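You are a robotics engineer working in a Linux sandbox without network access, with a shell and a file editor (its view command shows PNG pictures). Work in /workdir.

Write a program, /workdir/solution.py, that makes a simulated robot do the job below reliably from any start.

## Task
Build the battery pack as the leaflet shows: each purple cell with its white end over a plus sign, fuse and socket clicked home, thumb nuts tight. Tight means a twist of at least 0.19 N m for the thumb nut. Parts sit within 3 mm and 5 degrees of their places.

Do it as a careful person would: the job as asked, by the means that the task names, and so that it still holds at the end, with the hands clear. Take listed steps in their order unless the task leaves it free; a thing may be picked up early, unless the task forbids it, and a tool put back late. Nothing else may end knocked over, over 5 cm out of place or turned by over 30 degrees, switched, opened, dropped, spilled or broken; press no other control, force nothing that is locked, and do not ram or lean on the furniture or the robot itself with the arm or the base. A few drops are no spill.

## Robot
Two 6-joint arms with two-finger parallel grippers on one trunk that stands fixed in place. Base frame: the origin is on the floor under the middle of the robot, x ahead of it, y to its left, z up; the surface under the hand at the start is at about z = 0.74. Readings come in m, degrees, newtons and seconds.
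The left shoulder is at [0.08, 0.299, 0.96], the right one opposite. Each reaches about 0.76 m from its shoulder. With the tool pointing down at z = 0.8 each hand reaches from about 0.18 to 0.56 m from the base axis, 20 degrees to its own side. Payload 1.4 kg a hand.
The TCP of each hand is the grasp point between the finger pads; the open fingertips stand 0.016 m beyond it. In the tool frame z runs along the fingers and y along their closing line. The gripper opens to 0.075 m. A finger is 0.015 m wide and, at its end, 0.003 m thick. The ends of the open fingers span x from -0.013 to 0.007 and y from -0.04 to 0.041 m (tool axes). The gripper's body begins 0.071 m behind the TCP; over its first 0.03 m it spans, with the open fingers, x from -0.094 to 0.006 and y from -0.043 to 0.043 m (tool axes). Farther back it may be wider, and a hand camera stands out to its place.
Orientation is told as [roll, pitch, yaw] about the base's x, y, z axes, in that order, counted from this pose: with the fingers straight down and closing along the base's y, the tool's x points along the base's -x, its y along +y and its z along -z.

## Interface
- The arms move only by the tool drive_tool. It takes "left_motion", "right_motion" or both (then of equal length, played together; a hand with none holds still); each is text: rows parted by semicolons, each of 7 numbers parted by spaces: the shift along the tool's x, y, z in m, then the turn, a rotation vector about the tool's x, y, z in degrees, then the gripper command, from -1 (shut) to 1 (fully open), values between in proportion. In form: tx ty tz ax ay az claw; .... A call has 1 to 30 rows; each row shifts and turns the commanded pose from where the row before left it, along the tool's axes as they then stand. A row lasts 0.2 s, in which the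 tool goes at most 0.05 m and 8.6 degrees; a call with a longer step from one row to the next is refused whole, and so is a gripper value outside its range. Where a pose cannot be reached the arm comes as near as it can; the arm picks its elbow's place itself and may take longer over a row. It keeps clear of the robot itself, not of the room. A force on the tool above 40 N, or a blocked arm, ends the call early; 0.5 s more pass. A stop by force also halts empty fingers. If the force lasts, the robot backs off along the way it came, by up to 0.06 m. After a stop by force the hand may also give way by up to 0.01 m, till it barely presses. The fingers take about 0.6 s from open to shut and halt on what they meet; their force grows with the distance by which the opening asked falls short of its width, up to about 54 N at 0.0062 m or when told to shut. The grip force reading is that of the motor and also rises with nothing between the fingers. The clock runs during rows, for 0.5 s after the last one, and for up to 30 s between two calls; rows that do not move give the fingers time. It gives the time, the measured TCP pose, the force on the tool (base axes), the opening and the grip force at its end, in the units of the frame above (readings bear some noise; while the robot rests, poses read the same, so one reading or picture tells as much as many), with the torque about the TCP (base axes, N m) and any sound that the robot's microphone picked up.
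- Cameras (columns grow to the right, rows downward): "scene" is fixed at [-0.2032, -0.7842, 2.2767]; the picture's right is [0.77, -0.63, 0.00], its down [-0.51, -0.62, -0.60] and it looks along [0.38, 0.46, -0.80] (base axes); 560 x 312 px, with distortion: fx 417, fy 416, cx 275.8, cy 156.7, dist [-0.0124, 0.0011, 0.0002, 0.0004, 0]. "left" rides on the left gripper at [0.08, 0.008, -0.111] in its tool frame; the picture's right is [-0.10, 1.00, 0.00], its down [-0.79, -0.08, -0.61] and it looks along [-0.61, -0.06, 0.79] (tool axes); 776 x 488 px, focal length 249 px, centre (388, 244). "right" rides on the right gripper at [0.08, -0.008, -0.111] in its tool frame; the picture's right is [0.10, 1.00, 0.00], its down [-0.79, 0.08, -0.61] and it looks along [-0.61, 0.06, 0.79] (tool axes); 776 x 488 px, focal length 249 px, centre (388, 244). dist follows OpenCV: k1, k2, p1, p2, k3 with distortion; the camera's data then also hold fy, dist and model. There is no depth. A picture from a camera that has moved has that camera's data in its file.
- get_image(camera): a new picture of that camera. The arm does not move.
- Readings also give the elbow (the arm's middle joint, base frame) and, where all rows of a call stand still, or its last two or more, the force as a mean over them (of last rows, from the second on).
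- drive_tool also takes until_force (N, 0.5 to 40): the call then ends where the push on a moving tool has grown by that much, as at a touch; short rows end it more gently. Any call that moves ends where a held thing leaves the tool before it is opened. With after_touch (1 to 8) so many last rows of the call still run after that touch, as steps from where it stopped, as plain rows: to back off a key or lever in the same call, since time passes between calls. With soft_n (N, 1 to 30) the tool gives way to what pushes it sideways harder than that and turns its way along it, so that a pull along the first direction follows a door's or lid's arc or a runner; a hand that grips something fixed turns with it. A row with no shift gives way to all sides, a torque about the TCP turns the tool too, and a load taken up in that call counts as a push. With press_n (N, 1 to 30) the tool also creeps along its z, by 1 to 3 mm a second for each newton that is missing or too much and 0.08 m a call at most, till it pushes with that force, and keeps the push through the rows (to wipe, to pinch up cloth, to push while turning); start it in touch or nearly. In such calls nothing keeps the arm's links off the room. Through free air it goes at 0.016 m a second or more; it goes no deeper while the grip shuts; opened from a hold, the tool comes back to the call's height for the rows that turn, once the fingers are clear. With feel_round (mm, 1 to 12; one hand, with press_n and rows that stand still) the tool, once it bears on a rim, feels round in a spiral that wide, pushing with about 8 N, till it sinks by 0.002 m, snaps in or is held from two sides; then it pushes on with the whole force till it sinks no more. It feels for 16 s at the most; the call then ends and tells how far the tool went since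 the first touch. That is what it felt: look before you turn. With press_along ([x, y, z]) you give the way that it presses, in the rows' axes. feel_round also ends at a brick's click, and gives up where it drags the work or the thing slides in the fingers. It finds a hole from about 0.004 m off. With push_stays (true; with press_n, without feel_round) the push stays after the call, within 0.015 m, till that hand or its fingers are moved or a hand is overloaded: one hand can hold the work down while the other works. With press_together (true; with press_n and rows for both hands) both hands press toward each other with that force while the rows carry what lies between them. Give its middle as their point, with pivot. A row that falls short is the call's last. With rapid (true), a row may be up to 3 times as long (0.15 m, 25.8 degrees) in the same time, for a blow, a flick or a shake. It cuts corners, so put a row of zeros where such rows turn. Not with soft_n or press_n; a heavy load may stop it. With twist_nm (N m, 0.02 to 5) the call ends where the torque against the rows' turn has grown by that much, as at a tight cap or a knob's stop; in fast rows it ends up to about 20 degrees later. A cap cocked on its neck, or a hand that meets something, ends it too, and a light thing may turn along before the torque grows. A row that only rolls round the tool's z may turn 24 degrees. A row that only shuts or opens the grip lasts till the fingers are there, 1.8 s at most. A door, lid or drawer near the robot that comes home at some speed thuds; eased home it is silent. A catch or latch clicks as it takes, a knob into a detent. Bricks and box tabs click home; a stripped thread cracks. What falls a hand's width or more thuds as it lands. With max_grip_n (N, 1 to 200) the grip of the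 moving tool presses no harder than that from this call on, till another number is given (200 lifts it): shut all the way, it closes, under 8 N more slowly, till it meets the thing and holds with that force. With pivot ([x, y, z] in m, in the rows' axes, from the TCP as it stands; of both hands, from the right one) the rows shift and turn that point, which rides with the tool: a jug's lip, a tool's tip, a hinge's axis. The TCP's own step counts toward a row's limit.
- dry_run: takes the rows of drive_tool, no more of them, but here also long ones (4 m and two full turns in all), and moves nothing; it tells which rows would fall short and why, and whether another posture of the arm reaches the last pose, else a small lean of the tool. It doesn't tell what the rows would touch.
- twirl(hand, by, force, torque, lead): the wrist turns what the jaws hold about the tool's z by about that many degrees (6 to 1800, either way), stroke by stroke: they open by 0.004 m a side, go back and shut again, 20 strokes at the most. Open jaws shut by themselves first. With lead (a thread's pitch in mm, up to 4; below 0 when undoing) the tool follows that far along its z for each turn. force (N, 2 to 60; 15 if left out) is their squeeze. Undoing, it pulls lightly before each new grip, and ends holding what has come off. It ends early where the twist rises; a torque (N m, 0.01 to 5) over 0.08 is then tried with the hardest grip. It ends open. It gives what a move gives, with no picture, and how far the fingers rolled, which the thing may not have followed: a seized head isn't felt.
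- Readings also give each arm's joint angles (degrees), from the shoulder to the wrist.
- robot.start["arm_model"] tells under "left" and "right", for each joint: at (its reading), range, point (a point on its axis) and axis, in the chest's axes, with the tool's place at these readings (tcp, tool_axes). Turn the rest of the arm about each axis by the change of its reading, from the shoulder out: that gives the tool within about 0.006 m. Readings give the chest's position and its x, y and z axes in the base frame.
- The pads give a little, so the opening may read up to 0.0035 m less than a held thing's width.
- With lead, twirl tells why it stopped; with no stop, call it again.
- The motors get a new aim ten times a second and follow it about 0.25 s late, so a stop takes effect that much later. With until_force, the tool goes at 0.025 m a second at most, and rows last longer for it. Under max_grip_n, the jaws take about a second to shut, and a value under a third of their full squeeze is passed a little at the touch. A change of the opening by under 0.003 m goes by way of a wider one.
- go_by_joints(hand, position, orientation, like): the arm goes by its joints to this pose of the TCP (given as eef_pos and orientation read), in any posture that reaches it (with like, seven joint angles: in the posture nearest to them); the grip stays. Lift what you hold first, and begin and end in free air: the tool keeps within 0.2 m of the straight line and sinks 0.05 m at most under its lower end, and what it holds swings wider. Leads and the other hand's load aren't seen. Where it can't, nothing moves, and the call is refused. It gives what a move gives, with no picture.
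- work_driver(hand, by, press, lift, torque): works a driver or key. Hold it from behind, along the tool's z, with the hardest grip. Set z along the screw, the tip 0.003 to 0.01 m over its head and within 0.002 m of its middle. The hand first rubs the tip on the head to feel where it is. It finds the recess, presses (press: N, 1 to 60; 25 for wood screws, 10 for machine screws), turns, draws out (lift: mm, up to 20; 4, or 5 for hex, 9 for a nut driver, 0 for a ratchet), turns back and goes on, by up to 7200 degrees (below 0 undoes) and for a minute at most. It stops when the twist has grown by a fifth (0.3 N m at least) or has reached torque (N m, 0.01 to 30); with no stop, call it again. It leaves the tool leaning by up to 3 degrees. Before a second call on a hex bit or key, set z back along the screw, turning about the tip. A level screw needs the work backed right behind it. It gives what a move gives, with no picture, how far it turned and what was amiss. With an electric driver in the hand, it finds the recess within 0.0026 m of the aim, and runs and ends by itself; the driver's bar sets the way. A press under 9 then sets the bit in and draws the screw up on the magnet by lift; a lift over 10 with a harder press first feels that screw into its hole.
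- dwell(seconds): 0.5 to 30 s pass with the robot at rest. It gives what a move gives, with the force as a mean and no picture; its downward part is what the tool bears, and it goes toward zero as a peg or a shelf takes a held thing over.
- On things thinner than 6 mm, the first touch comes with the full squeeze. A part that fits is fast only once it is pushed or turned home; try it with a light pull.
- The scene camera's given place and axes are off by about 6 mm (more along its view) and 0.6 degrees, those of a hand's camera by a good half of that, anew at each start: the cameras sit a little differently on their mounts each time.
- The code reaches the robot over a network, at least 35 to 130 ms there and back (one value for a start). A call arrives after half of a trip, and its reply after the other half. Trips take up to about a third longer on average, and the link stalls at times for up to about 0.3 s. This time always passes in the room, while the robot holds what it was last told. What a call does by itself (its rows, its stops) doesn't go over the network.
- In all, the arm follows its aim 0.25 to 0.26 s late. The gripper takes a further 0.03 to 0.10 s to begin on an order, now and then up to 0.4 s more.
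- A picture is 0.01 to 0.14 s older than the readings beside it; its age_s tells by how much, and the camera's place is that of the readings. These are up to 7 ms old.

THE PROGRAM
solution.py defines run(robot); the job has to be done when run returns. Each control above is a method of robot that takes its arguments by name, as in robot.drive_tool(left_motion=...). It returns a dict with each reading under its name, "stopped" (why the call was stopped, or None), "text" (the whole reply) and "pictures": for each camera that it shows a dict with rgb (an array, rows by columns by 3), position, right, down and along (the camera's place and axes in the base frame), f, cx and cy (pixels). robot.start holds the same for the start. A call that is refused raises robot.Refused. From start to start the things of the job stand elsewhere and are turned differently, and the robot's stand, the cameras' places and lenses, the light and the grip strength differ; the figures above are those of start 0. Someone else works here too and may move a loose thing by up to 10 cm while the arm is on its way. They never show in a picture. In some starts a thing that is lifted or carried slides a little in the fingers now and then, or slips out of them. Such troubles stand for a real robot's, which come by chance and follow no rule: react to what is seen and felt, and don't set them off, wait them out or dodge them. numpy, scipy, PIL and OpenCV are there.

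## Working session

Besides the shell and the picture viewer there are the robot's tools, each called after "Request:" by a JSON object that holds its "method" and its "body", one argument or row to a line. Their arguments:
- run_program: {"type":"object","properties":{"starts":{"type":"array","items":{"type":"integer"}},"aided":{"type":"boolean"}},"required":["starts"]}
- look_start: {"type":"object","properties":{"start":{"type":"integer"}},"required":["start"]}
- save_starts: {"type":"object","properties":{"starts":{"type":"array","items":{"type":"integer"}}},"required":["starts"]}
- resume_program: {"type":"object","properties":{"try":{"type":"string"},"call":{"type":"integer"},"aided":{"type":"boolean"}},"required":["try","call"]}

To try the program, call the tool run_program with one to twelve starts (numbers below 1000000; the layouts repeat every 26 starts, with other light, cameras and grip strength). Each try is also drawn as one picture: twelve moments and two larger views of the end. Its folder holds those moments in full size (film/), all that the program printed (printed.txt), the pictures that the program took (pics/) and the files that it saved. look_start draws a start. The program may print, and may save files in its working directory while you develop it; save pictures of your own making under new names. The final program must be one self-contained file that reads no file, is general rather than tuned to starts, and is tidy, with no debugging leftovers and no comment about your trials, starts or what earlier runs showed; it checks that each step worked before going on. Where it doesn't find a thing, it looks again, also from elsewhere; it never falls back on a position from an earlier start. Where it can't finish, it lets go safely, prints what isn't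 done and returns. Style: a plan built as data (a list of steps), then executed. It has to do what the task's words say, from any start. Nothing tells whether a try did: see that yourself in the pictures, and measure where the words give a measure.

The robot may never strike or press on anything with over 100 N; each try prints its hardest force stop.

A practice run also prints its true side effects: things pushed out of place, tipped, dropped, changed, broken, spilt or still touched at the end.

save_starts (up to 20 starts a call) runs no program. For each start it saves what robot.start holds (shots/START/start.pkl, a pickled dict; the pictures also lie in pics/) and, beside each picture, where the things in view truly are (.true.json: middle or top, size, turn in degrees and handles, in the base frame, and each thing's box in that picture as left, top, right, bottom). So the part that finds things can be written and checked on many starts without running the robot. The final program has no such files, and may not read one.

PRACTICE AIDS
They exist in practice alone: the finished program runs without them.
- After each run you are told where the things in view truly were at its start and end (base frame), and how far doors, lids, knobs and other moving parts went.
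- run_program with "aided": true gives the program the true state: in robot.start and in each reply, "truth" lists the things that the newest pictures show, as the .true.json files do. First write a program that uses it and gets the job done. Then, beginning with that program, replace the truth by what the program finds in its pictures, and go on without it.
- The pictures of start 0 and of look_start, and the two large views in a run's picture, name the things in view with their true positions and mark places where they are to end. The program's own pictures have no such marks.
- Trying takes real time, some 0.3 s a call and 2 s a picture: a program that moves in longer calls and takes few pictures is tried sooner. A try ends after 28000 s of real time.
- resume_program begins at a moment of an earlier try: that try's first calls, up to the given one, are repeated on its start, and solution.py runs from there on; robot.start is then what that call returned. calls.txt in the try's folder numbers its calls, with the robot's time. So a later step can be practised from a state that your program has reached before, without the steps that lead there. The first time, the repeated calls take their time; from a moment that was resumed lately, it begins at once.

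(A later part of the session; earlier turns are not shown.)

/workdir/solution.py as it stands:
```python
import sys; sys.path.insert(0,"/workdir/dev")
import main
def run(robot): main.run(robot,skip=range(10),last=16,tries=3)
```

```bash
cd /workdir; ls; ls dev dev/src; wc -l dev/src/*; cat dev/main.py; cat dev/stub.sh
```

```text
dev
pics
runs
shots
solution.py
start0
v
dev:
__pycache__
b1.py
b2.py
b3.py
ba.py
build.py
c0.py
c2.py
cl.py
d1.py
d2.py
dv.py
e1.py
ed.py
ffit.py
fit1.py
fit2.py
fixba.py
ftri.py
gr.py
h.pkl
h2.pkl
h2.py
hfit.py
j1.py
j2.py
j3.py
jd.pkl
kin.py
lg.sh
lib0.py
look.py
m.py
main.py
me.py
me2.py
mo.py
mont.py
ortho.py
p1.py
p2.py
p3.py
pm.py
q.py
rec.py
resume.json
rp.py
rs.py
s1.py
s2.py
sh.py
src
src_v1
stub.sh
sw.pkl
sweep.py
t1.py
t2.py
t3.py
t4.py
t5.py
t6.py
tf.py
tomo.py
tr.py
tt.py
v5.pkl
wrap.py
x1.py
x2.py
x3.py
x4.py
y1.py
y2.py
y3.py
y4.py
y5.py
y6.py

dev/src:
__pycache__
a_geom.py
b_arm.py
c_vision.py
d_hand.py
e_parts.py
f_calib.py
g_scene.py
h_find.py
i_survey.py
j_plan.py
k_handle.py
l_job.py
      0 dev/src/__pycache__
    215 dev/src/a_geom.py
     84 dev/src/b_arm.py
    347 dev/src/c_vision.py
    181 dev/src/d_hand.py
    184 dev/src/e_parts.py
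    138 dev/src/f_calib.py
    150 dev/src/g_scene.py
    129 dev/src/h_find.py
    141 dev/src/i_survey.py
    291 dev/src/j_plan.py
    506 dev/src/k_handle.py
    194 dev/src/l_job.py
   2560 total
"""dev runner: the job with checkpoints, truth in the log, and resuming"""
from s2 import *
from l_job import *
def truth(R,kind,near):
    key={'lid':'lid','bar':'bar','blue plate':'plate','red plate':'plate'}.get(kind.name,kind.name)
    T=[(np.array(t['centre'])*1e3-[0,0,740],t.get('yaw'),t.get('tilt')) for t in (R.truth or []) if key in t['name']]
    return min(T,key=lambda t:np.linalg.norm(t[0]-near),default=None)
def start(robot):
    n=0;path=None
    if robot.start['clock']>1:
        R=json.load(open('/workdir/dev/resume.json'));path=min(list(R)[::-1],key=lambda f:round(abs(R[f]-robot.start["clock"]),1));n=int(path.split('ck_')[1].split('_')[0])
    robot=Recorder(robot,n);install(robot)
    mf=open('meas.pkl','wb')
    def meas(w,seat,fit,view):
        L=w.load;H=inv(w.housing.pose);E=inv(L.arm.error);now=E@L.pose;t=truth(robot,seat.kind,now[:3,3])
        pickle.dump(dict(n=robot.n,name=seat.name,side=L.arm.side,now=H@now,fit=H@E@fit.pose,taken=H@E@L.arm.tool@inv(L.taken),tool=H@E@L.arm.tool,truth=t,score=fit.score,H=w.housing.pose,err=L.arm.error),mf);mf.flush()
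    a_geom.HOOKS['meas']=meas
    if not path: w=Assembler(robot);w.plus=w.survey();w.views=None;log('plus',w.plus);return w
    w=load_state(path,robot);w.__class__=Assembler
    for k,v in dict(farthest=w.scene.corner[0]+300,placed=[],current=None,searches=0,heard=0,plus=PLUS_SIDES).items(): w.__dict__.setdefault(k,v)
    for t in w.scene.things: t.__dict__.setdefault('failures',0);t.__dict__.setdefault('sure',t.score>.75 and t.kind not in(FUSE,SOCKET,BOARD))
    for a in w.arms:
        a.robot=robot;a.read(robot.start)
        if 'goal' not in a.__dict__: a.goal,a.drag,a.lag=a.aim,np.zeros(6),np.zeros(6)
    return w
def run(robot,skip=(),last=99,tries=4):
    import l_job;l_job.TRIES=tries;stuck=0
    w=start(robot);R=w.arms[0].robot
    try:
        plan=[s for s in build_plan(w.housing.pose,w.plus)]
        w.step=getattr(w,'step',0)
        while w.step<min(len(plan),last):
            seat=plan[w.step]
            if w.step not in skip:
                checkpoint(w,seat.name)
                try: w.fill(seat)
                except Stuck as e:
                    log('STUCK',e);print('STUCK',e);stuck+=1
                    if stuck>2 or w.step<2: break
                log('truth',truth(R,seat.kind,seat.place),'seat',seat.place)
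            w.step+=1
        w.park();print('done')
    except Exception: log(traceback.format_exc());print(traceback.format_exc()[-300:])
    checkpoint(w,'end');import resource;log('mem',resource.getrusage(0).ru_maxrss//1000)
#!/bin/bash
# stub.sh "args": writes the dev stub
printf 'import sys; sys.path.insert(0,"/workdir/dev")\nimport main\ndef run(robot): main.run(robot,%s)\n' "$1" > /workdir/solution.pywc: dev/src/__pycache__: Is a directory
```

```bash
cd /workdir/dev/src; cat j_plan.py
```

```text
from i_survey import *  # dev

# ---------------------------------------------------------------- choosing grasps

TAKING_MARGINS = (7.0, 4.5, 2.5)
LEAVING_MARGINS = (4.0, 2.2, 1.3)
REGRASP_COST = 3.5
LIFT = 45.0
PLATES = (BLUE_PLATE, RED_PLATE)
HAND_OUTPOSTS = np.vstack([grid((-5.5, 5.5), 0, TIP), grid(-98, (-45, 45), -54), grid(99, (-20, 20), -100)])
Grasps = collections.namedtuple("Grasps", "tools widths costs")


class Crowded(Trouble):
    """A thing can't be taken where it lies."""


def spread(a, b, points):
    """How far the points get apart at most, in two poses: along the bench, and in height."""
    apart = apply(a, points) - apply(b, points)
    return np.hypot(apart[:, 0], apart[:, 1]).max(), np.abs(apart[:, 2]).max()


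def same_way_round(kind, at, like):
    """The pose, with a round thing turned about its axis to be most like the other pose."""
    if kind.spin is None:
        return at
    options = at @ turn(kind.spin, np.arange(0, 360, 0.5))
    return options[(options * like)[:, :3, :3].sum((1, 2)).argmax()]


@functools.lru_cache(maxsize=None)
def grasps_of(kind):
    """The ways to hold a kind of thing: tool poses in its frame, each with the width held and a cost."""
    tilts = np.arange(0, 360, 5 if kind.size.max() < 40 else 7.5)
    corner = 4 * np.minimum(np.abs(np.sin(np.radians(tilts))), np.abs(np.cos(np.radians(tilts))))
    tools, widths, costs = [], [], []
    for (axis, width, depth, points), sign, shallow in itertools.product(kind.holds, (1, -1), (0, 1.7)):
        y, z = sign * axis, np.roll(axis, 1)
        facing = pose(axes=np.array([np.cross(y, z), y, z]).T) @ turn(Y, tilts)
        facing[:, :3, 3] = facing[:, :3, 2] * (depth - shallow - corner - TIP)[:, None]
        hand = hand_points(width + 4)[::3, :3]
        for point in points:
            own = shift(*point) @ facing
            inside = (hand @ own[:, :3, :3].transpose(0, 2, 1) + own[:, None, :3, 3]).reshape(-1, 3)
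            own = own[kind.body.distance(inside).reshape(len(own), -1).min(1) > 1]
            off_middle = np.linalg.norm(point) / (0.3 * kind.size.max() + 10)
            tools.append(own)
            widths += [width] * len(own)
            costs += [0.5 * shallow + off_middle ** 2 + 1.5 * (width > 50)] * len(own)
    return Grasps(np.concatenate(tools), np.array(widths), np.array(costs))


def away(tool):
    """The way up that keeps each finger in its own plane."""
    return unit(Z - tool[:3, 1] * tool[2, 1])


def effort(arm, tools):
    """What it costs to work with the tool there; infinite where the arm can't, or can't lift from there."""
    costs = np.full(tools.shape[:-2], np.inf, np.float32)
    lowest = (tools[..., 2, :3] @ HAND_OUTPOSTS.T).min(-1) + tools[..., 2, 3]
    possible = (tools[..., 2, 2] < -0.45) & (lowest > 0.5)
    tools = tools[possible]
    joints = arm.joints_for(tools)
    room = np.minimum(arm.model.slack(joints), arm.model.slack(arm.joints_for(shift(z=LIFT) @ tools)) + 4)
    tilt = np.degrees(np.arccos(np.minimum(-tools[:, 2, 2], 1)))
    cost = (np.maximum(32 - joints[:, 2], 0) / 11) ** 2 + (np.maximum(14 - room, 0) / 9) ** 2 + (tilt / 45) ** 2
    costs[possible] = np.where(room > 2.5, cost, np.inf)
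    return costs


def crowding(room):
    return np.where(room > 0.2, (np.maximum(3 - room, 0) / 1.6) ** 2, np.inf)


class Station:
    """Poses in which a thing may be taken or left, and the cost of that by arm, pose and grasp.

    Till it has been checked, a cost counts only what is in the way of the fingers' corners.
    The things in `skip` aren't in the way, and all others are `leeway` mm farther off than they seem."""

    def __init__(self, scene, arms, grasps, poses, costs, margins, skip=(), usable=None, leeway=0.0):
        self.scene, self.grasps, self.poses, self.margins = scene, grasps, np.array(poses), margins
        self.skip, self.leeway, self.checked = skip, leeway, {}
        self.costs = np.full((len(arms), len(poses), len(grasps.costs)), np.inf, np.float32)
        for a, arm in enumerate(arms):
            chosen = np.arange(len(grasps.costs)) if usable is None else np.flatnonzero(usable[a])
            for p in np.array_split(np.arange(len(poses)), len(poses) * len(chosen) // 50000 + 1):
                tools = self.poses[p, None] @ grasps.tools[chosen]
                self.costs[a][np.ix_(p, chosen)] = effort(arm, tools) + np.array(costs)[p, None]
        self.crowding = np.zeros(self.costs.shape[1:], np.float32)
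        for width in set(grasps.widths) if usable is None else ():
            p, g = np.nonzero(np.isfinite(self.costs).any(0) & (grasps.widths == width))
            corners = hand_points(width + 2 * margins[-1])[-FINGER_CORNERS:]
            room = scene.clearance(self.poses[p] @ grasps.tools[g], corners, skip, 3)
            self.crowding[p, g] = crowding(room + leeway)
        self.costs += self.crowding
        self.least = self.costs.min(1)

    def tightness(self, tool, width):
        """The cost of the things that crowd the hand at a grasp, and the opening at which it is least."""
        frames = np.array([shift(*height * away(tool)) @ tool for height in (0, 7, 16, 30)])
        widest, best = self.margins[0], (np.inf, width + 2 * self.margins[-1])
        for margin in np.minimum(self.margins, (FULL_GAP - width) / 2):
            room = self.scene.clearance(frames, hand_points(width + 2 * margin), self.skip, 4).min() + self.leeway
            best = min(best, (float(crowding(room)) + (widest - margin) ** 2 / widest / 4, width + 2 * margin))
            if room > 3 or room < -8:
                break
        return best

    def check(self, p, g):
        """Counts in what crowds the hand. Tells whether that was new."""
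        if (p, g) in self.checked:
            return False
        cost, self.checked[p, g] = self.tightness(self.poses[p] @ self.grasps.tools[g], self.grasps.widths[g])
        self.costs[:, p, g] += max(cost - self.crowding[p, g], 0) if cost < np.inf else cost
        self.least[:, g] = self.costs[:, :, g].min(1)
        return True

    def check_best(self, a, g):
        """Checks poses till the best one for that arm and grasp is known. Tells whether anything was new."""
        fresh = False
        while np.isfinite(self.least[a, g]) and self.check(self.costs[a, :, g].argmin(), g):
            fresh = True
        return fresh


def cheapest(costs):
    return np.unravel_index(costs.argmin(), costs.shape)


def best_grasp(*stations):
    """The least cost of a grasp that suits all the stations, with its arm and number."""
    while True:
        costs = sum(station.least for station in stations) + stations[0].grasps.costs
        a, g = cheapest(costs)
        if costs[a, g] == np.inf or not any(station.check_best(a, g) for station in stations):
            return costs[a, g], a, g


class Source(Station):
    """The ways to take a thing. Fingers that close on it askew turn it on the bench, or tip a standing plate.

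    After each failure with the thing, other grasps are favoured."""

    def __init__(self, scene, arms, thing):
        kind, self.thing = thing.kind, thing
        sunk = scene.ground(thing.place) - apply(thing.pose, kind.body.corners)[:, 2].min()
        thing.pose = shift(z=min(sunk, 4) * (sunk > -2.5 * lies_level(thing))) @ thing.pose
        hemmed_in = any(other.kind in (CASE, TRAY) and other.distance([thing.place * [1, 1, 0] + 3 * Z])[0] < 2
                        for other in scene.things)
        if kind in PLATES and thing.pose[2, 2] > 0.9:
            angles = np.arange(-28, 29, 7)
            skewed = thing.pose @ shift(z=12) @ turn(Y, angles) @ shift(z=-12)
        else:
            angles = np.zeros(1) if kind is NUT or hemmed_in or kind.size.max() > 100 else np.arange(-24, 25, 12)
            skewed = shift(*thing.place) @ turn(Z, angles) @ shift(*-thing.place) @ thing.pose
        spins = np.array([UPRIGHT]) if kind.spin is None else kind.twins
        self.skews = np.repeat(angles, len(spins))
        super().__init__(scene, arms, grasps_of(kind), (skewed[:, None] @ spins).reshape(-1, 4, 4),
                         (self.skews / 10) ** 2 + np.abs(self.skews) / 10, TAKING_MARGINS, [thing])
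        self.costs += 1.5 * thing.failures * np.random.default_rng(thing.failures).random(len(self.grasps.costs))
        self.least = self.costs.min(1)

    def check(self, p, g):
        self.skip = () if self.skews[p] else [self.thing]
        return super().check(p, g)


class Move:
    """An arm takes a thing and leaves it: in its seat or, if that can't be done with one grasp, at a spare place."""

    def __init__(self, arms, source, a, g, spare=None):
        p = source.costs[a, :, g].argmin()
        self.arm, self.thing, self.spare = arms[a], source.thing, spare
        self.grasp, self.width, self.opening = source.grasps.tools[g], source.grasps.widths[g], source.checked[p, g]
        self.turned, self.askew = inv(self.thing.pose) @ source.poses[p], source.skews[p] != 0
        log("  move", self.thing.kind.name, self.thing.place.round(), self.arm.side, "w", self.width, "open", self.opening, "skew", source.skews[p], "cost", source.least[a, g], "joints", self.arm.joints_for(source.poses[p] @ self.grasp).round(), "direct" if spare is None else spare[:3, 3].round())  # dev


def spare_places(scene, thing, near, count=700):
    """Poses on bare bench, clear of all things, in which the thing can lie; and their costs."""
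    kind, random = thing.kind, np.random.default_rng(len(scene.things) + int(thing.place[0]))
    cells = np.argwhere(scene.bare > 16) * scene.area.step + scene.area.low
    cells = cells[(cells[:, 0] < 600) & (np.linalg.norm(cells - near[:2], axis=1) < 450)]
    rests = random.choice(len(kind.rests), 6 * count, p=unit(np.r_[3.0, np.ones(len(kind.rests) - 1)]) ** 2)
    poses = turn(Z, random.uniform(0, 360, len(rests))) @ np.array(kind.rests)[rests]
    poses[:, :2, 3] += cells[random.integers(len(cells), size=len(rests))]
    corners = np.c_[grid(*kind.body.bounds.T), np.zeros(8)]
    skin = np.vstack([corners, kind.skin[::len(kind.skin) // 25 + 1]])
    world = skin[:, :3] @ poses[:, :3, :3].transpose(0, 2, 1) + poses[:, None, :3, 3]
    good = np.flatnonzero(scene.bare[scene.area.cells(world)].min(1) > 8)
    for other in scene.things:
        if other is not thing:
            good = good[other.distance(world[good].reshape(-1, 3)).reshape(len(good), -1).min(1) > 16]
    good = good[:count]
    return poses[good], 2.5 * (rests[good] > 0) + np.linalg.norm(poses[good, :2, 3] - near[:2], axis=1) / 500


def plan_move(scene, arms, things, seat=None):
    """The next move that takes one of the things toward the seat; without a seat, one out of the way."""
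    kind, grasps = things[0].kind, grasps_of(things[0].kind)
    sources, direct, last = [], (np.inf,), 0.0
    if seat:
        target = Station(scene, arms, grasps, *seat.options(), LEAVING_MARGINS, things)
        last = best_grasp(target)[0]
        if last == np.inf:
            raise Trouble("no hand can leave the %s in its place" % kind.name)
    for thing in things:
        sources.append(Source(scene, arms, thing))
        if seat:
            direct = min(direct, (*best_grasp(sources[-1], target), sources[-1]), key=lambda option: option[0])
        if direct[0] < last + 1.5:
            break
    first, source = min(((best_grasp(source)[0], source) for source in sources), key=lambda option: option[0])
    log("  plan first", first, "last", last, "direct", direct[0])  # dev
    if first == np.inf:
        raise Crowded("no hand can take the %s" % kind.name)
    if direct[0] > first + last + REGRASP_COST:
        thing = source.thing
        usable = source.least + grasps.costs < first + 6
        if seat:
            usable |= target.least + grasps.costs < last + 6
        poses, costs = spare_places(scene, thing, (thing.place + seat.place) / 2 if seat else thing.place)
        spare = Station(scene, arms, grasps, poses, costs, TAKING_MARGINS, [thing], usable)
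        some = np.flatnonzero(usable.any(0))
        tipped = np.linalg.norm(poses[:, 2, :3] - (seat.pose if seat else kind.rests[0])[2, :3], axis=1)
        while len(poses):
            there = spare.costs[..., some] + (source.least + grasps.costs)[:, None, some]
            onward = spare.costs[..., some] + ((target.least if seat else 0 * usable) + grasps.costs)[:, None, some]
            costs = there.min((0, 2)) + np.minimum(onward.min((0, 2)), 40 + 20 * tipped) + REGRASP_COST
            p = costs.argmin()
            if costs[p] >= direct[0]:
                break
            (a1, g1), (a2, g2) = ((a, some[g]) for a, g in (cheapest(there[:, p]), cheapest(onward[:, p])))
            goes_on = seat and np.isfinite(onward[a2, p].min())
            if not (source.check_best(a1, g1) or spare.check(p, g1)
                    or goes_on and (target.check_best(a2, g2) or spare.check(p, g2))):
                log("  relay", costs[p], "then", arms[a2].side, spare.costs[a2, p, g2])  # dev
                return Move(arms, source, a1, g1, poses[p])
    if direct[0] == np.inf:
        raise Trouble("no grasp takes the %s to its place" % kind.name)
    return Move(arms, direct[3], *direct[1:3])


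class Seat:
    """Where a part belongs, and how it gets there.

    entry: the height over the seat from which it can touch the housing. throat: the height below which nothing
    can hold it up any more. drops: where it may be let go, as (y, z) from the seat. leans: the angles by which
    its far side may then be up, about the pivot. ways: each lists stops on the way in, as (x, y, z, degrees
    about x, degrees about y) from the seat; some lie beyond a wall, which then guides the part.
    push: the force with which it is felt in; without one it is lowered. snaps: it has to click home.
    thread: how far it is then screwed down."""

    def __init__(self, housing, name, kind, place, yaw=0.0, entry=15.0, throat=5.0, drops=((0, 0),), leans=(0,),
                 pivot=(0, 0, 0), ways=(), push=0.0, snaps=False, thread=0.0):
        self.name, self.kind, self.pose = name, kind, housing @ shift(*place) @ turn(Z, yaw)
        self.place, self.axes = self.pose[:3, 3], housing[:3, :3]
        self.entry, self.throat, self.drops, self.leans, self.pivot = entry, throat, drops, leans, np.array(pivot, float)
        self.ways = (*ways, ((0, 0, entry + 5, 0, 0), (0, 0, 0, 0, 0)))
        self.push, self.snaps, self.thread = push, snaps, thread

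    def options(self):
        """The poses in which the part may be let go, and their costs."""
        poses, costs = [], []
        for (aside, drop), lean in itertools.product(self.drops, self.leans):
            leaning = shift(*self.pivot) @ turn(Y, -lean) @ shift(*-self.pivot)
            poses.append(shift(*self.axes @ (0, aside, drop)) @ self.pose @ leaning @ self.kind.twins)
            costs += [abs(aside) / 4 + drop / 5 + (lean / 6) ** 2] * len(self.kind.twins)
        return np.concatenate(poses), costs

    def stops(self, release, way):
        """The part's poses on a way in, for one pose to let it go in."""
        above = release[2, 3] - self.place[2]
        return np.array([nudged(release, np.r_[self.axes @ (x, y, max(z - above, 0)), self.axes[:, :2] @ np.radians(tips)])
                         for x, y, z, *tips in way])

    def home(self, at):
        """The seat's pose that is most like a pose of the part."""
        options = self.pose @ self.kind.twins
        return same_way_round(self.kind, options[np.linalg.norm(rotvec(options @ inv(at)), axis=1).argmin()], at)

    def miss(self, at):
        """How far a pose of the part is from the seat at most: along the bench, and in height."""
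        return spread(at, self.home(at), self.kind.body.corners)

    def holds(self, at):
        sideways, height = self.miss(at)
        return sideways < 5.5 and height < min(self.throat - 1, 2.6 + self.kind.size.max() / 65)
```

```bash
cd /workdir/dev/src; cat k_handle.py
```

```text
from j_plan import *  # dev

# ---------------------------------------------------------------- taking and leaving things

# Where a thing is in the tool's frame, when it is looked at from near by or from high up.
CLOSE_SPOTS = ((60, 0, 10), (50, 0, 50), (30, 0, 100), (0, 0, 170))
HIGH_SPOTS = ((40, 0, 140), (20, 0, 200), (-20, 0, 280))
RESTING_LEVELS = (0, 9, 21, 33, 45)
FAINT_SCORE, FAIR_SCORE = 0.4, 0.5
HOVER = 30.0
RUN_UP = 16.0
GUARD_N = 22.0
PINCH_N = 14.0
DEPTH_DOUBT = 4.0
PITCH = 1.0
STROKE_GAP, STROKE_STEP = 44.0, 5
TURNING_N = 26.0
# The reading at which a nut counts as tight: 0.19 N m, the joints' friction, and a margin.
TIGHT_NM = 0.36


class Load:
    """A thing in a hand. `grasp` is the tool's pose in the thing's frame."""

    def __init__(self, arm, thing, grasp, width):
        self.arm, self.thing, self.grasp, self.taken, self.width = arm, thing, grasp, grasp, width
        self.known = stiffness(np.array([2, 2, 1.3]), 1, arm.tool[:3, :3].T) + stiffness(np.array([50, 0.4, 50]), 50)

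    @property
    def pose(self):
        return self.arm.tool @ inv(self.grasp)

    @property
    def corners(self):
        """The corners of the thing's bounding box, in the tool's frame."""
        return apply(inv(self.grasp), grid(*self.thing.kind.body.bounds.T))

    @property
    def points(self):
        skin = apply(inv(self.grasp), self.thing.kind.skin[:, :3])
        return np.vstack([np.c_[skin, np.zeros(len(skin))], hand_points(self.width)])

    @property
    def held(self):
        return max(self.width - 6, 0.8) < self.arm.gap < self.width + 1.8

    def check(self):
        if not self.held:
            raise Trouble("the %s is not in the fingers" % self.thing.kind.name)

    def measure(self, view, others):
        """Updates the grasp from a picture. The thing can slide and turn only between the pads.

        One picture tells little of depth and of that turn, so it needs a much better fit to be believed in these."""
        tool, shape = view.camera @ inv(self.arm.mount), self.thing.kind.shape
        tip, axes = shift(z=TIP - 4), np.kron(np.eye(2), tool[:3, :3])

        def about_tip(information, at):
            return moved_to(axes @ information @ axes.T, (tool @ tip)[:3, 3], at[:3, 3])

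        def attempt(degrees, doubt, slide):
            at = tool @ tip @ turn(Y, degrees) @ inv(tip) @ inv(self.grasp)
            pads = stiffness(np.array([4, 0.4, 4]), np.array([0.7, doubt, 0.7]))
            fit = Fit([view], shape, at, about_tip(pads, at), others, (6, 3.5, 2, 1.5), 400, slide, shaded=True)
            fit.score, change = quality(fit), difference(inv(tool) @ fit.pose, inv(self.grasp))
            fit.merit = fit.score - 0.1 * (doubt > 2) - 0.2 * abs(change[4]) - 0.005 * np.linalg.norm(change[:3])
            return fit

        fits = [attempt(0, 1, 0), attempt(0, 1, 9), attempt(0, 8, 0)]
        if max(fit.score for fit in fits) < 0.75 * self.arm.sharpness:
            fits += [attempt(degrees, 8, 12) for degrees in (-12, 12, -28, 28)]
        best = max(fits, key=lambda fit: fit.merit)
        before = self.grasp  # dev
        if best.score > 0.35:
            known = self.known if best in fits[:2] else stiffness(np.array([3, 0.4, 3]), np.array([0.7, 25, 0.7]))
            at, sight = tool @ inv(self.taken), np.r_[unit(best.pose[:3, 3] - view.camera[:3, 3]), 0, 0, 0]
            seen = np.linalg.inv(np.linalg.inv(best.information + stiffness(30, 30)) + DEPTH_DOUBT ** 2 * np.outer(sight, sight))
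            self.grasp = inv(nudged(at, np.linalg.solve(seen + about_tip(known, at), seen @ difference(best.pose, at)))) @ tool
            self.taken = self.taken if best in fits[:2] else self.grasp
        log("    held", np.round([f.score for f in fits], 2).tolist(), fits.index(best), best.count, *[difference(p, inv(before)) * [1, 1, 1, 57, 57, 57] for p in (inv(tool) @ best.pose, inv(self.grasp))], "gap", self.arm.gap)  # dev
        return best


class Searcher(Lookout):
    """Looks closely at things, and for those that aren't where they were."""

    def __init__(self, robot):
        super().__init__(robot)
        self.load, self.searches = None, 0

    def sight_housing(self, arm):
        """A picture, placed by what it shows of the housing. Notes the arm's error as it now stands."""
        view = arm.look()
        others = self.scene.around(self.housing.place, 180, [self.housing, self.load and self.load.thing])
        others = [(shape, arm.error @ at) for shape, at in others]
        others += [(self.load.thing.kind.shape, self.load.pose)] if self.load else []
        fits = []
        for x, y in ((0, 0), (4, 0), (-4, 0), (0, 5), (0, -5)):
            guess = shift(x, y) @ arm.error @ self.housing.pose
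            prior = moved_to(stiffness(3, 0.6), arm.tool[:3, 3], guess[:3, 3])
            fits.append(Fit([view], HOUSING, guess, prior, others, (7, 4, 2.5, 1.5), 700))
            if fits[-1].share > 0.6 * arm.sharpness:
                break
        fit = max(fits, key=lambda fit: fit.share)
        if fit.support > 60 and fit.share > 0.4 * arm.sharpness:
            arm.error = fit.pose @ inv(self.housing.pose)
        log("    housing", fit.share, fit.count, len(fits), "err", difference(arm.error @ arm.tool, arm.tool) * [1, 1, 1, 57, 57, 57])  # dev
        view.fit = fit; fit.pose = inv(arm.error) @ fit.pose  # dev
        view.camera = inv(arm.error) @ view.camera
        return view

    def views_of(self, place, count, spots):
        """Pictures of a place from different sides, by the arm that is best placed."""
        offers = []
        for arm in self.arms:
            joints, cameras = self.scene.viewpoints(arm, place, spots)
            if len(joints):
                ways = cameras[:, :3, 3] - place
                costs = np.log(np.linalg.norm(ways, axis=1)) + 2.5 * np.maximum(0.72 - unit(ways)[:, 2], 0)
                offers.append((np.sort(costs)[:25].mean() - 0.02 * np.log(len(costs)) - 0.05 * (arm is self.working),
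                               arm, joints, unit(ways), costs))
        if not offers:
            return []
        _, arm, joints, ways, costs = min(offers, key=lambda offer: offer[0])
        views = []
        for _ in range(count):
            i = (costs + np.abs(joints - arm.joints).max(1) / 500).argmin()
            costs = costs + 0.8 * np.exp(-np.sum((ways - ways[i]) ** 2, 1) / 0.35)
            self.go(arm, joints[i])
            arm.error = np.eye(4)
            views.append(self.sight_housing(arm) if self.over_housing(place) else arm.look())
        return views

    def over_housing(self, place):
        return self.housing.distance([[*place[:2], JIG_LIFT]])[0] < 0

    def match(self, thing, views, area, hints=()):
        """Takes for the thing's pose the one that fits the views best: a hint, or one anywhere in the area."""
        def options():
            yield from (Thing(thing.kind, at) for at in hints)
            overhead = Overhead(views, *area)
            yield from guesses(scene, overhead, thing.kind, 1, (0,) if thing.kind is LID else RESTING_LEVELS)

        scene = copy.copy(self.scene)
        scene.things = [other for other in scene.things if other is not thing]
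        fits = [other for other in rate(scene, views, options(), 1) if not clash(other, scene.things)] if views else []
        best = max(fits, key=lambda other: other.score, default=Thing(thing.kind, thing.pose))
        log("  match", thing.kind.name, thing.score, "->", np.round([f.score for f in fits], 2).tolist(), difference(best.pose, thing.pose) * [1, 1, 1, 57, 57, 57])  # dev
        [show("match %.2f" % best.score, v, best.place, 20 + 0.5 * thing.kind.size.max(), [(Edges(v, thing.kind.shape, best.pose, scene.around(best.place, 100), 300), best.pose)]) for v in best_views(views, best.place, 3)]  # dev
        if best.score > FAINT_SCORE:
            thing.pose = best.pose
        thing.score = best.score
        return best.score

    def close_views(self, thing):
        return self.views_of(thing.place + 60 * (thing.kind.size.max() > 100) * Z, 3, CLOSE_SPOTS)

    def look_closely(self, thing, views=None):
        """Looks at a thing's place from near by. Gives how well the thing is seen there."""
        reach = 35 + thing.kind.size.max() / 2
        return self.match(thing, views or self.close_views(thing), (thing.place - reach, thing.place + reach), [thing.pose])

    def search(self, thing):
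        """Looks for a thing round its last place, then over the whole bench."""
        if thing in self.scene.things:
            views = self.views_of(thing.place * [1, 1, 0], 5, HIGH_SPOTS)
            if self.match(thing, views, (thing.place - 220, thing.place + 220)) > FAINT_SCORE:
                if self.look_closely(thing) > FAIR_SCORE:
                    return
            self.scene.things.remove(thing)
        self.searches += 1
        views = [view for arm in sorted(self.arms, key=lambda arm: arm is not self.working) for view in self.sweep(
            arm, NEAR_ROWS + FAR_ROWS, 70 * np.sin(2 * self.searches))]
        if self.match(thing, views, self.area) > FAINT_SCORE:
            self.scene.things.append(thing)
            if self.look_closely(thing) > FAINT_SCORE:
                return
            self.scene.things.remove(thing)
        raise Trouble("the %s is not to be found" % thing.kind.name)

    def make_sure(self, thing):
        """Finds out just how a thing lies, wherever it is."""
        if thing.score < FAINT_SCORE or self.look_closely(thing) < FAIR_SCORE:
            self.search(thing)
        thing.sure = True


class Handler(Searcher):
    """Takes things, leaves them, presses and screws them."""

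    def hover(self, arm, tool, opening=None):
        """Comes down to a tool pose from wherever the arm is: with its load, or with its fingers that wide."""
        above = self.scene.raised(arm, arm.model.clip(arm.joints_for(tool)), tool[2, 3] + RUN_UP)
        if self.load:
            self.go(arm, above, 0, self.load.points, [self.load.thing])
        else:
            self.go(arm, above, opening)
        arm.error = np.eye(4)
        if not arm.glide(tool):
            raise Trouble("the hand met something: %s" % arm.stopped)
        arm.learn_lag(0.8)

    @staticmethod
    def settle(arm, tool, points, within, up=Z):
        """Comes to a tool pose exactly. The joints stick, so each try comes down anew and mends the last one's miss."""
        for _ in range(2):
            if not (arm.glide(shift(*RUN_UP * up) @ tool, 12) and arm.glide(tool, until_force=GUARD_N)):
                raise Trouble("the hand met something: %s" % arm.stopped)
            arm.learn_lag(0.7)
            sideways, height = spread(arm.tool, tool, points)
            log("    settle", sideways, height)  # dev
            if sideways < within and height < 2.5 * within:
                break

    @staticmethod
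    def back_off(arm, height=HOVER):
        arm.glide(shift(*height * away(arm.meant)) @ arm.meant)

    # ------------------------------------------------------------ taking

    def take(self, move):
        arm, thing, kind = move.arm, move.thing, move.thing.kind
        tool = thing.pose @ move.turned @ move.grasp
        tips = grid((-5, 5), (-move.opening / 2, move.opening / 2), TIP)
        self.hover(arm, shift(*HOVER * away(tool)) @ tool, move.opening)
        view, thing.sure = arm.look(), False
        fit = locate(self.scene, thing, [view], 4, 4, False, 1.0, 0.4)
        change = difference(fit.pose, thing.pose)
        log("    hover", fit.score, fit.share, fit.count, change * [1, 1, 1, 57, 57, 57])  # dev
        show("hover %.2f" % fit.score, view, tool[:3, 3] + 12 * tool[:3, 2], 15 + 0.4 * kind.size.max(), [(fit.edges[0], fit.own[0])])  # dev
        if fit.score < FAINT_SCORE and fit.share < 0.55 * arm.sharpness or np.linalg.norm(change[:3]) > 10:
            thing.score = fit.score
            raise Trouble("the %s is not where it was" % kind.name)
        tool = same_way_round(kind, fit.pose, thing.pose) @ move.turned @ move.grasp
        self.settle(arm, shift(*14 * away(tool)) @ tool, tips, 0.25 * (move.opening - move.width) / 2, away(tool))
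        arm.glide(tool, until_force=GUARD_N)
        log("    down", difference(arm.tool, tool) * [1, 1, 1, 57, 57, 57], arm.force)  # dev
        if arm.tool[2, 3] - tool[2, 3] > 4:
            self.back_off(arm)
            raise Trouble("the fingers don't get round the %s" % kind.name)
        miss = (inv(tool) @ arm.tool)[:3, 3]
        if move.askew and kind in PLATES:
            arm.grip(0, max_grip_n=PINCH_N)
            log("    pinch", arm.gap)  # dev
            arm.glide(shift(z=14) @ tool, 5, until_force=GUARD_N)
            log("    pinch", arm.gap, arm.force)  # dev
        arm.grip(0, max_grip_n=200)
        log("    gap", arm.gap, "of", move.width)  # dev
        if not move.askew and arm.gap > move.width + 0.8:
            arm.grip(move.opening)
            arm.glide(shift(z=2.5) @ arm.meant)
            miss = (inv(tool) @ arm.tool)[:3, 3] / 2
            arm.grip(0)
            log("    again gap", arm.gap, "of", move.width, miss)  # dev
        self.load = Load(arm, thing, shift(*move.grasp[:3, [0, 2]] @ miss[[0, 2]]) @ move.grasp, move.width)
        if not (move.askew or self.load.held):
            self.let_go(move.opening)
            raise Trouble("the fingers did not get hold of the %s" % kind.name)
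        self.back_off(arm)
        self.load.check()

    # ------------------------------------------------------------ leaving

    def choose_release(self, poses, costs):
        """The best of the poses to let the load go in, as it is now held; and how far to open there."""
        load = self.load
        held = Grasps(load.grasp[None], np.array([load.width]), np.zeros(1))
        station = Station(self.scene, [load.arm], held, poses, costs, LEAVING_MARGINS, [load.thing], leeway=0.7)
        station.check_best(0, 0)
        if station.least[0, 0] == np.inf:
            raise Trouble("the %s can't be set down as it is held" % load.thing.kind.name)
        p = station.costs[0, :, 0].argmin()
        return station.poses[p], station.checked[p, 0]

    def let_go(self, opening):
        load, self.load = self.load, None
        load.thing.pose = inv(load.arm.error) @ load.pose
        load.arm.grip(opening)
        self.back_off(load.arm)

    def touch_down(self):
        """Lowers the load, if it is still held, till it meets what is under it."""
        load, arm = self.load, self.load.arm
        if arm.gap > 0.8:
            arm.glide(shift(z=-apply(arm.tool, load.points[:, :3])[:, 2].min()) @ arm.tool, 6, until_force=8)

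    def put_away(self, planned=None):
        """Leaves the load at a spare place: the planned one if it can; at the worst, tipped as it is held."""
        load, arm, kind = self.load, self.load.arm, self.load.thing.kind
        poses, costs = spare_places(self.scene, load.thing, load.pose[:3, 3] if planned is None else planned[:3, 3])
        tipped = np.array([pose(at[:3, 3], turn(Z, 15 * (k % 7 - 3))[:3, :3] @ load.pose[:3, :3])
                           for k, at in enumerate(poses[:100])])
        tipped[:, 2, 3] = -(tipped[:, 2, :3] @ kind.body.corners.T).min(1)
        poses, costs = np.r_[poses, tipped], np.r_[costs, costs[:100] + 15]
        if planned is not None:
            poses, costs = np.r_[poses, [planned]], np.r_[costs, -6]
        at, _ = self.choose_release(poses, costs)
        for _ in range(2):
            self.hover(arm, shift(z=HOVER) @ at @ load.grasp)
            load.check()
            view = arm.look()
            fit = load.measure(view, self.scene.around(at[:3, 3], 100, [load.thing]))
            show("spare %.2f" % fit.score, view, load.pose[:3, 3], 20 + 0.5 * kind.size.max(), [(fit.edges[0], fit.pose)])  # dev
            if max(spread(load.pose, shift(z=HOVER) @ at, kind.body.corners)) < 10:
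                break
            at, _ = self.choose_release(poses, costs)
        arm.glide(shift(z=-0.5) @ at @ load.grasp, 6, until_force=GUARD_N)
        self.let_go(min(load.width + 9, FULL_GAP))
        load.thing.pose = squared_up(kind, at)
        load.thing.sure = lies_level(load.thing)

    def measure_load(self, seat):
        """Looks at the load and the housing together. Gives the load's pose in the scene."""
        load, arm = self.load, self.load.arm
        load.check()
        view = self.sight_housing(arm)
        fit = load.measure(view, self.scene.around(seat.place, 60 + seat.kind.size.max() / 2, [load.thing]))
        show("load %.2f h%.2f" % (fit.score, view.fit.share), view, apply(inv(arm.error) @ arm.tool, (0, 0, 20)), 35 + 0.25 * seat.kind.size.max(), [(fit.edges[0], fit.pose), (view.fit.edges[0], view.fit.pose)])  # dev
        HOOKS["meas"](self, seat, fit, view)  # dev
        return inv(arm.error) @ load.pose

    def choose_way(self, seat, release, failed):
        """The way in that suits the hand best, and has failed least. The last one, straight down, is a makeshift."""
        load, costs = self.load, []
        for way in seat.ways:
            tools = seat.stops(release, way)[:-1] @ load.grasp
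            room = self.scene.clearance(tools, hand_points(load.width), [load.thing]).min()
            costs.append(effort(load.arm, tools).max() + 2 * max(1 - room, 0) + 4 * failed.count(way))
        log("    ways", np.round(costs, 1).tolist())  # dev
        return seat.ways[np.argmin(np.r_[costs[:-1], min(costs[-1], 20) + 7])]

    def line_up(self, seat, failed):
        """Brings the load to the start of a way in. Gives the way, the pose to let go in, and how far to open there."""
        load, arm = self.load, self.load.arm
        release, opening = self.choose_release(*seat.options())
        way = self.choose_way(seat, release, failed)
        within = 2.4 if len(way) > 2 else 1.0 + seat.kind.size.max() / 300
        self.hover(arm, seat.stops(release, way)[0] @ load.grasp)
        for attempt in range(4):
            now = self.measure_load(seat)
            poses, costs = seat.options()
            apart = np.linalg.norm(difference(poses, release) * [1, 1, 0, 30, 30, 30], axis=1)
            release, opening = self.choose_release(poses, costs + np.minimum(apart, 1) + apart / 10)
            first = seat.stops(release, way)[0]
            miss = spread(now, first, seat.kind.body.corners)
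            log("  line-up", miss[0], miss[1], "release", difference(release, seat.home(release)) * [1, 1, 1, 57, 57, 57], opening)  # dev
            if miss[0] < within * (1 + attempt / 3) and miss[1] < 4 or attempt == 3:
                return way, release, opening
            if miss[0] > 15:
                self.hover(arm, first @ load.grasp)
            else:
                self.settle(arm, arm.error @ first @ load.grasp, load.corners, within)

    def wiggle(self, reach, degrees, depth=4.0):
        """Bears down lightly on what the load has met, and moves it round in widening loops."""
        load, arm = self.load, self.load.arm
        tool, middle = arm.meant, load.pose[:3, 3]
        tool[2, 3] = arm.tool[2, 3] - depth
        k = np.arange(56)
        size = np.minimum(1, np.minimum((k + 4) / 40, (55 - k) / 6))
        tools = [shift(*middle + reach * s * np.array([np.cos(a), np.sin(a), 0])) @ turn(Z, degrees * s * np.sin(0.43 * a))
                 @ shift(*-middle) @ tool for s, a in zip(size, k * np.pi / 4)]
        arm.glide(tool)
        arm.play(arm.model.clip(arm.joints_for(np.array(tools))))
        log("    wiggle", arm.tool[2, 3] - tool[2, 3] - depth, arm.force)  # dev

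    def lower(self, at):
        """Lowers the load toward a pose, but stops once it is held up. Gives by how much the hand stays above."""
        arm = self.load.arm
        tool = arm.error @ at @ self.load.grasp
        drop = arm.meant[2, 3] - tool[2, 3]
        for rest in np.linspace(drop, 0, int(max(drop, 0) / 11) + 2)[1:]:
            free = arm.glide(shift(z=rest) @ tool, 5, until_force=GUARD_N)
            log("    down", rest, difference(arm.tool, shift(z=rest) @ tool) * [1, 1, 1, 57, 57, 57], arm.force)  # dev
            if not free or arm.tool[2, 3] > tool[2, 3] + rest + 4:
                break
        self.load.check()
        return arm.tool[2, 3] - tool[2, 3]

    def is_in(self, seat, release):
        """Whether a picture shows the load past all that could hold it up, or as low as it should be let go."""
        now, corners = self.measure_load(seat), seat.kind.body.corners
        rise, drop = ((apply(at, corners) - apply(seat.home(at), corners))[:, 2] for at in (now, release))
        log("  inserted", rise.max(), drop.max(), difference(now, release) * [1, 1, 1, 57, 57, 57])  # dev
        return (rise < np.maximum(seat.throat, drop + 3.5)).all()

    def work_in(self, seat, stops, release):
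        """Takes the lined-up load down its way, and wiggles it where it is held up. Tells whether it got in."""
        reaches = [3.5, 5.5]
        for left, stop in zip(range(len(stops))[::-1], stops):
            while self.lower(stop) > (6.5 if left else 4.5) or not (left or self.is_in(seat, release)):
                if not reaches:
                    return False
                reach = reaches.pop(0)
                self.wiggle(reach, min(reach * 60 / seat.kind.size.max(), 4))
        return True

    def feel_in(self, seat, stops, release):
        """Lets the lined-up load find its way in by touch, and pushes it home. Tells whether it got there."""
        arm, clicks = self.load.arm, self.load.arm.clicks
        self.lower(stops[-1])
        arm.bear_down(seat.push, feel_round=4)
        log("    felt", arm.clicks - clicks, arm.force)  # dev
        return self.is_in(seat, release) or seat.snaps and arm.clicks > clicks

    def insert(self, seat):
        """Brings the load into its seat and lets it go."""
        failed = []
        while len(failed) < 3:
            way, release, opening = self.line_up(seat, failed)
            if (self.feel_in if seat.push else self.work_in)(seat, seat.stops(release, way)[1:], release):
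                return self.let_go(opening)
            failed.append(way)
            self.back_off(self.load.arm, seat.entry)
        raise Trouble("the %s does not go in" % seat.name)

    # ------------------------------------------------------------ pressing and screwing

    def press(self, thing, force):
        """Presses a part down with the shut fingertips: in its middle, or toward its higher end."""
        kind = thing.kind
        spots = apply(thing.pose, np.outer((0, -0.27, 0.27), kind.size * (kind.size > 50) * (kind.size == kind.size.max())))
        spot = spots[(spots[:, 2] + (1, 0, 0)).argmax()]
        eye = inv(thing.pose) @ shift(*spot + 100 * Z)
        top = spot + Z * (100 - min(kind.body.cast(eye[:3, 3], -eye[None, :3, 2])[0][0], 100))
        tools = np.array([tool_pose((0, 0, 5 * np.sin(np.radians(forward))), yaw, forward) @ shift(z=-TIP)
                          for yaw in range(-180, 180, 10) for forward in range(0, 51, 10)])
        tips = Grasps(tools, np.zeros(len(tools)), np.zeros(len(tools)))
        cost, a, g = best_grasp(Station(self.scene, self.arms, tips, [shift(*top)], [0], (0.1,), [thing], leeway=1.0))
        if cost == np.inf:
            raise Trouble("no finger gets at the %s" % kind.name)
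        arm, tool = self.arms[a], shift(*top) @ tools[g]
        self.hover(arm, shift(z=20) @ tool, 0)
        self.sight_housing(arm)
        self.settle(arm, shift(z=8) @ arm.error @ tool, [TIP * Z], 1.0)
        arm.glide(arm.error @ tool, 4, until_force=GUARD_N)
        arm.bear_down(force)
        log("  pressed", difference(arm.tool, arm.error @ tool)[:3], arm.force)  # dev
        self.back_off(arm)

    def best_stroke(self, nut):
        """The arm and the tool poses for the longest easy clockwise stroke round a nut."""
        offers = []
        for arm, forward in itertools.product(self.arms, range(0, 56, 5)):
            yaws = heading(nut.place - arm.model.foot) + np.arange(120, -121, -STROKE_STEP)
            tools = np.array([tool_pose(nut.place + 2.6 * Z, yaw, forward) @ shift(z=3.5 - TIP) for yaw in yaws])
            joints = arm.joints_for(tools)
            easy = (arm.model.slack(joints) > 6) & (arm.model.slack(arm.joints_for(shift(z=LIFT) @ tools)) > 0)
            easy[easy] = self.scene.clearance(shift(z=-4) @ tools[easy], hand_points(STROKE_GAP), [nut]) > 2
            for good, run in itertools.groupby(range(len(yaws)), easy.__getitem__):
                run = list(run)
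                if good and len(run) > 6:
                    strain = np.maximum(35 - joints[run, 2].min(), 0)
                    offers.append((STROKE_STEP * len(run) - 0.5 * forward - 2 * strain, arm, tools[run]))
        if not offers:
            raise Trouble("no hand can turn the nut")
        return max(offers, key=lambda offer: offer[0])[1:]

    @staticmethod
    def twist(arm, place):
        """The torque with which a nut at that place resists the hand."""
        return arm.moment[2] + np.cross(arm.tool[:3, 3] - place, arm.force)[2] / 1000

    def screw_down(self, nut, thread):
        """Runs a nut down stroke by stroke. Once it stops, it is drawn tight in small steps; gives the torque."""
        arm, tools = self.best_stroke(nut)
        self.hover(arm, shift(z=HOVER) @ tools[0], STROKE_GAP)
        fit = locate(self.scene, nut, [self.sight_housing(arm)], 1.5, 2, False, 1.0, 0.4)
        place = apply(arm.error, fit.pose[:3, 3] if fit.score > FAIR_SCORE else nut.place)
        log("  stroke", arm.side, len(tools), np.degrees(np.arccos(-tools[0, 2, 2])), fit.score, fit.pose[:3, 3] - nut.place)  # dev
        tools, turned, tightenings, torque = shift(*place - nut.place) @ tools, 0.0, 0, 0.0
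        self.settle(arm, shift(z=12) @ tools[0], [TIP * Z], 1.5)
        arm.glide(tools[0], until_force=GUARD_N)
        while turned < 360 * (thread / PITCH + 4) and tightenings < 4:
            stroke = shift(z=-min(turned / 360 * PITCH, thread)) @ tools
            joints = arm.joints_for(stroke)
            arm.grip(0, max_grip_n=TURNING_N + 8 * max(tightenings - 1, 0))
            if not 21 < arm.gap < 28:
                break
            if tightenings:
                torque = 0.0
                for step in joints[1:9]:
                    arm.follow(step, 15)
                    torque = max(torque, self.twist(arm, place))
                    log("    twist", self.twist(arm, place))  # dev
                    if torque > TIGHT_NM:
                        break
            else:
                arm.follow(joints, 40, twist_nm=0.15)
            snug = arm.stopped or self.twist(arm, place) > 0.2 or torque > 0.2
            reached = np.linalg.norm(joints - arm.joints, axis=1).argmin()
            turned, tightenings = turned + STROKE_STEP * reached, tightenings + 1 if snug else 0
            log("    turned", turned, arm.gap, self.twist(arm, place), difference(arm.tool, stroke[reached])[:3], arm.force)  # dev
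            arm.grip(STROKE_GAP)
            if torque > TIGHT_NM:
                break
            if arm.astray:
                arm.get_bearings()
            arm.follow(joints[reached::-1], 40)
            arm.learn_lag(0.7)
            if np.linalg.norm(arm.tool[:3, 3] - stroke[0, :3, 3]) > 3:
                arm.follow(joints[0])
        arm.grip(STROKE_GAP, max_grip_n=200)
        self.back_off(arm)
        nut.pose = shift(z=-min(turned / 360 * PITCH, thread)) @ nut.pose
        return torque
```

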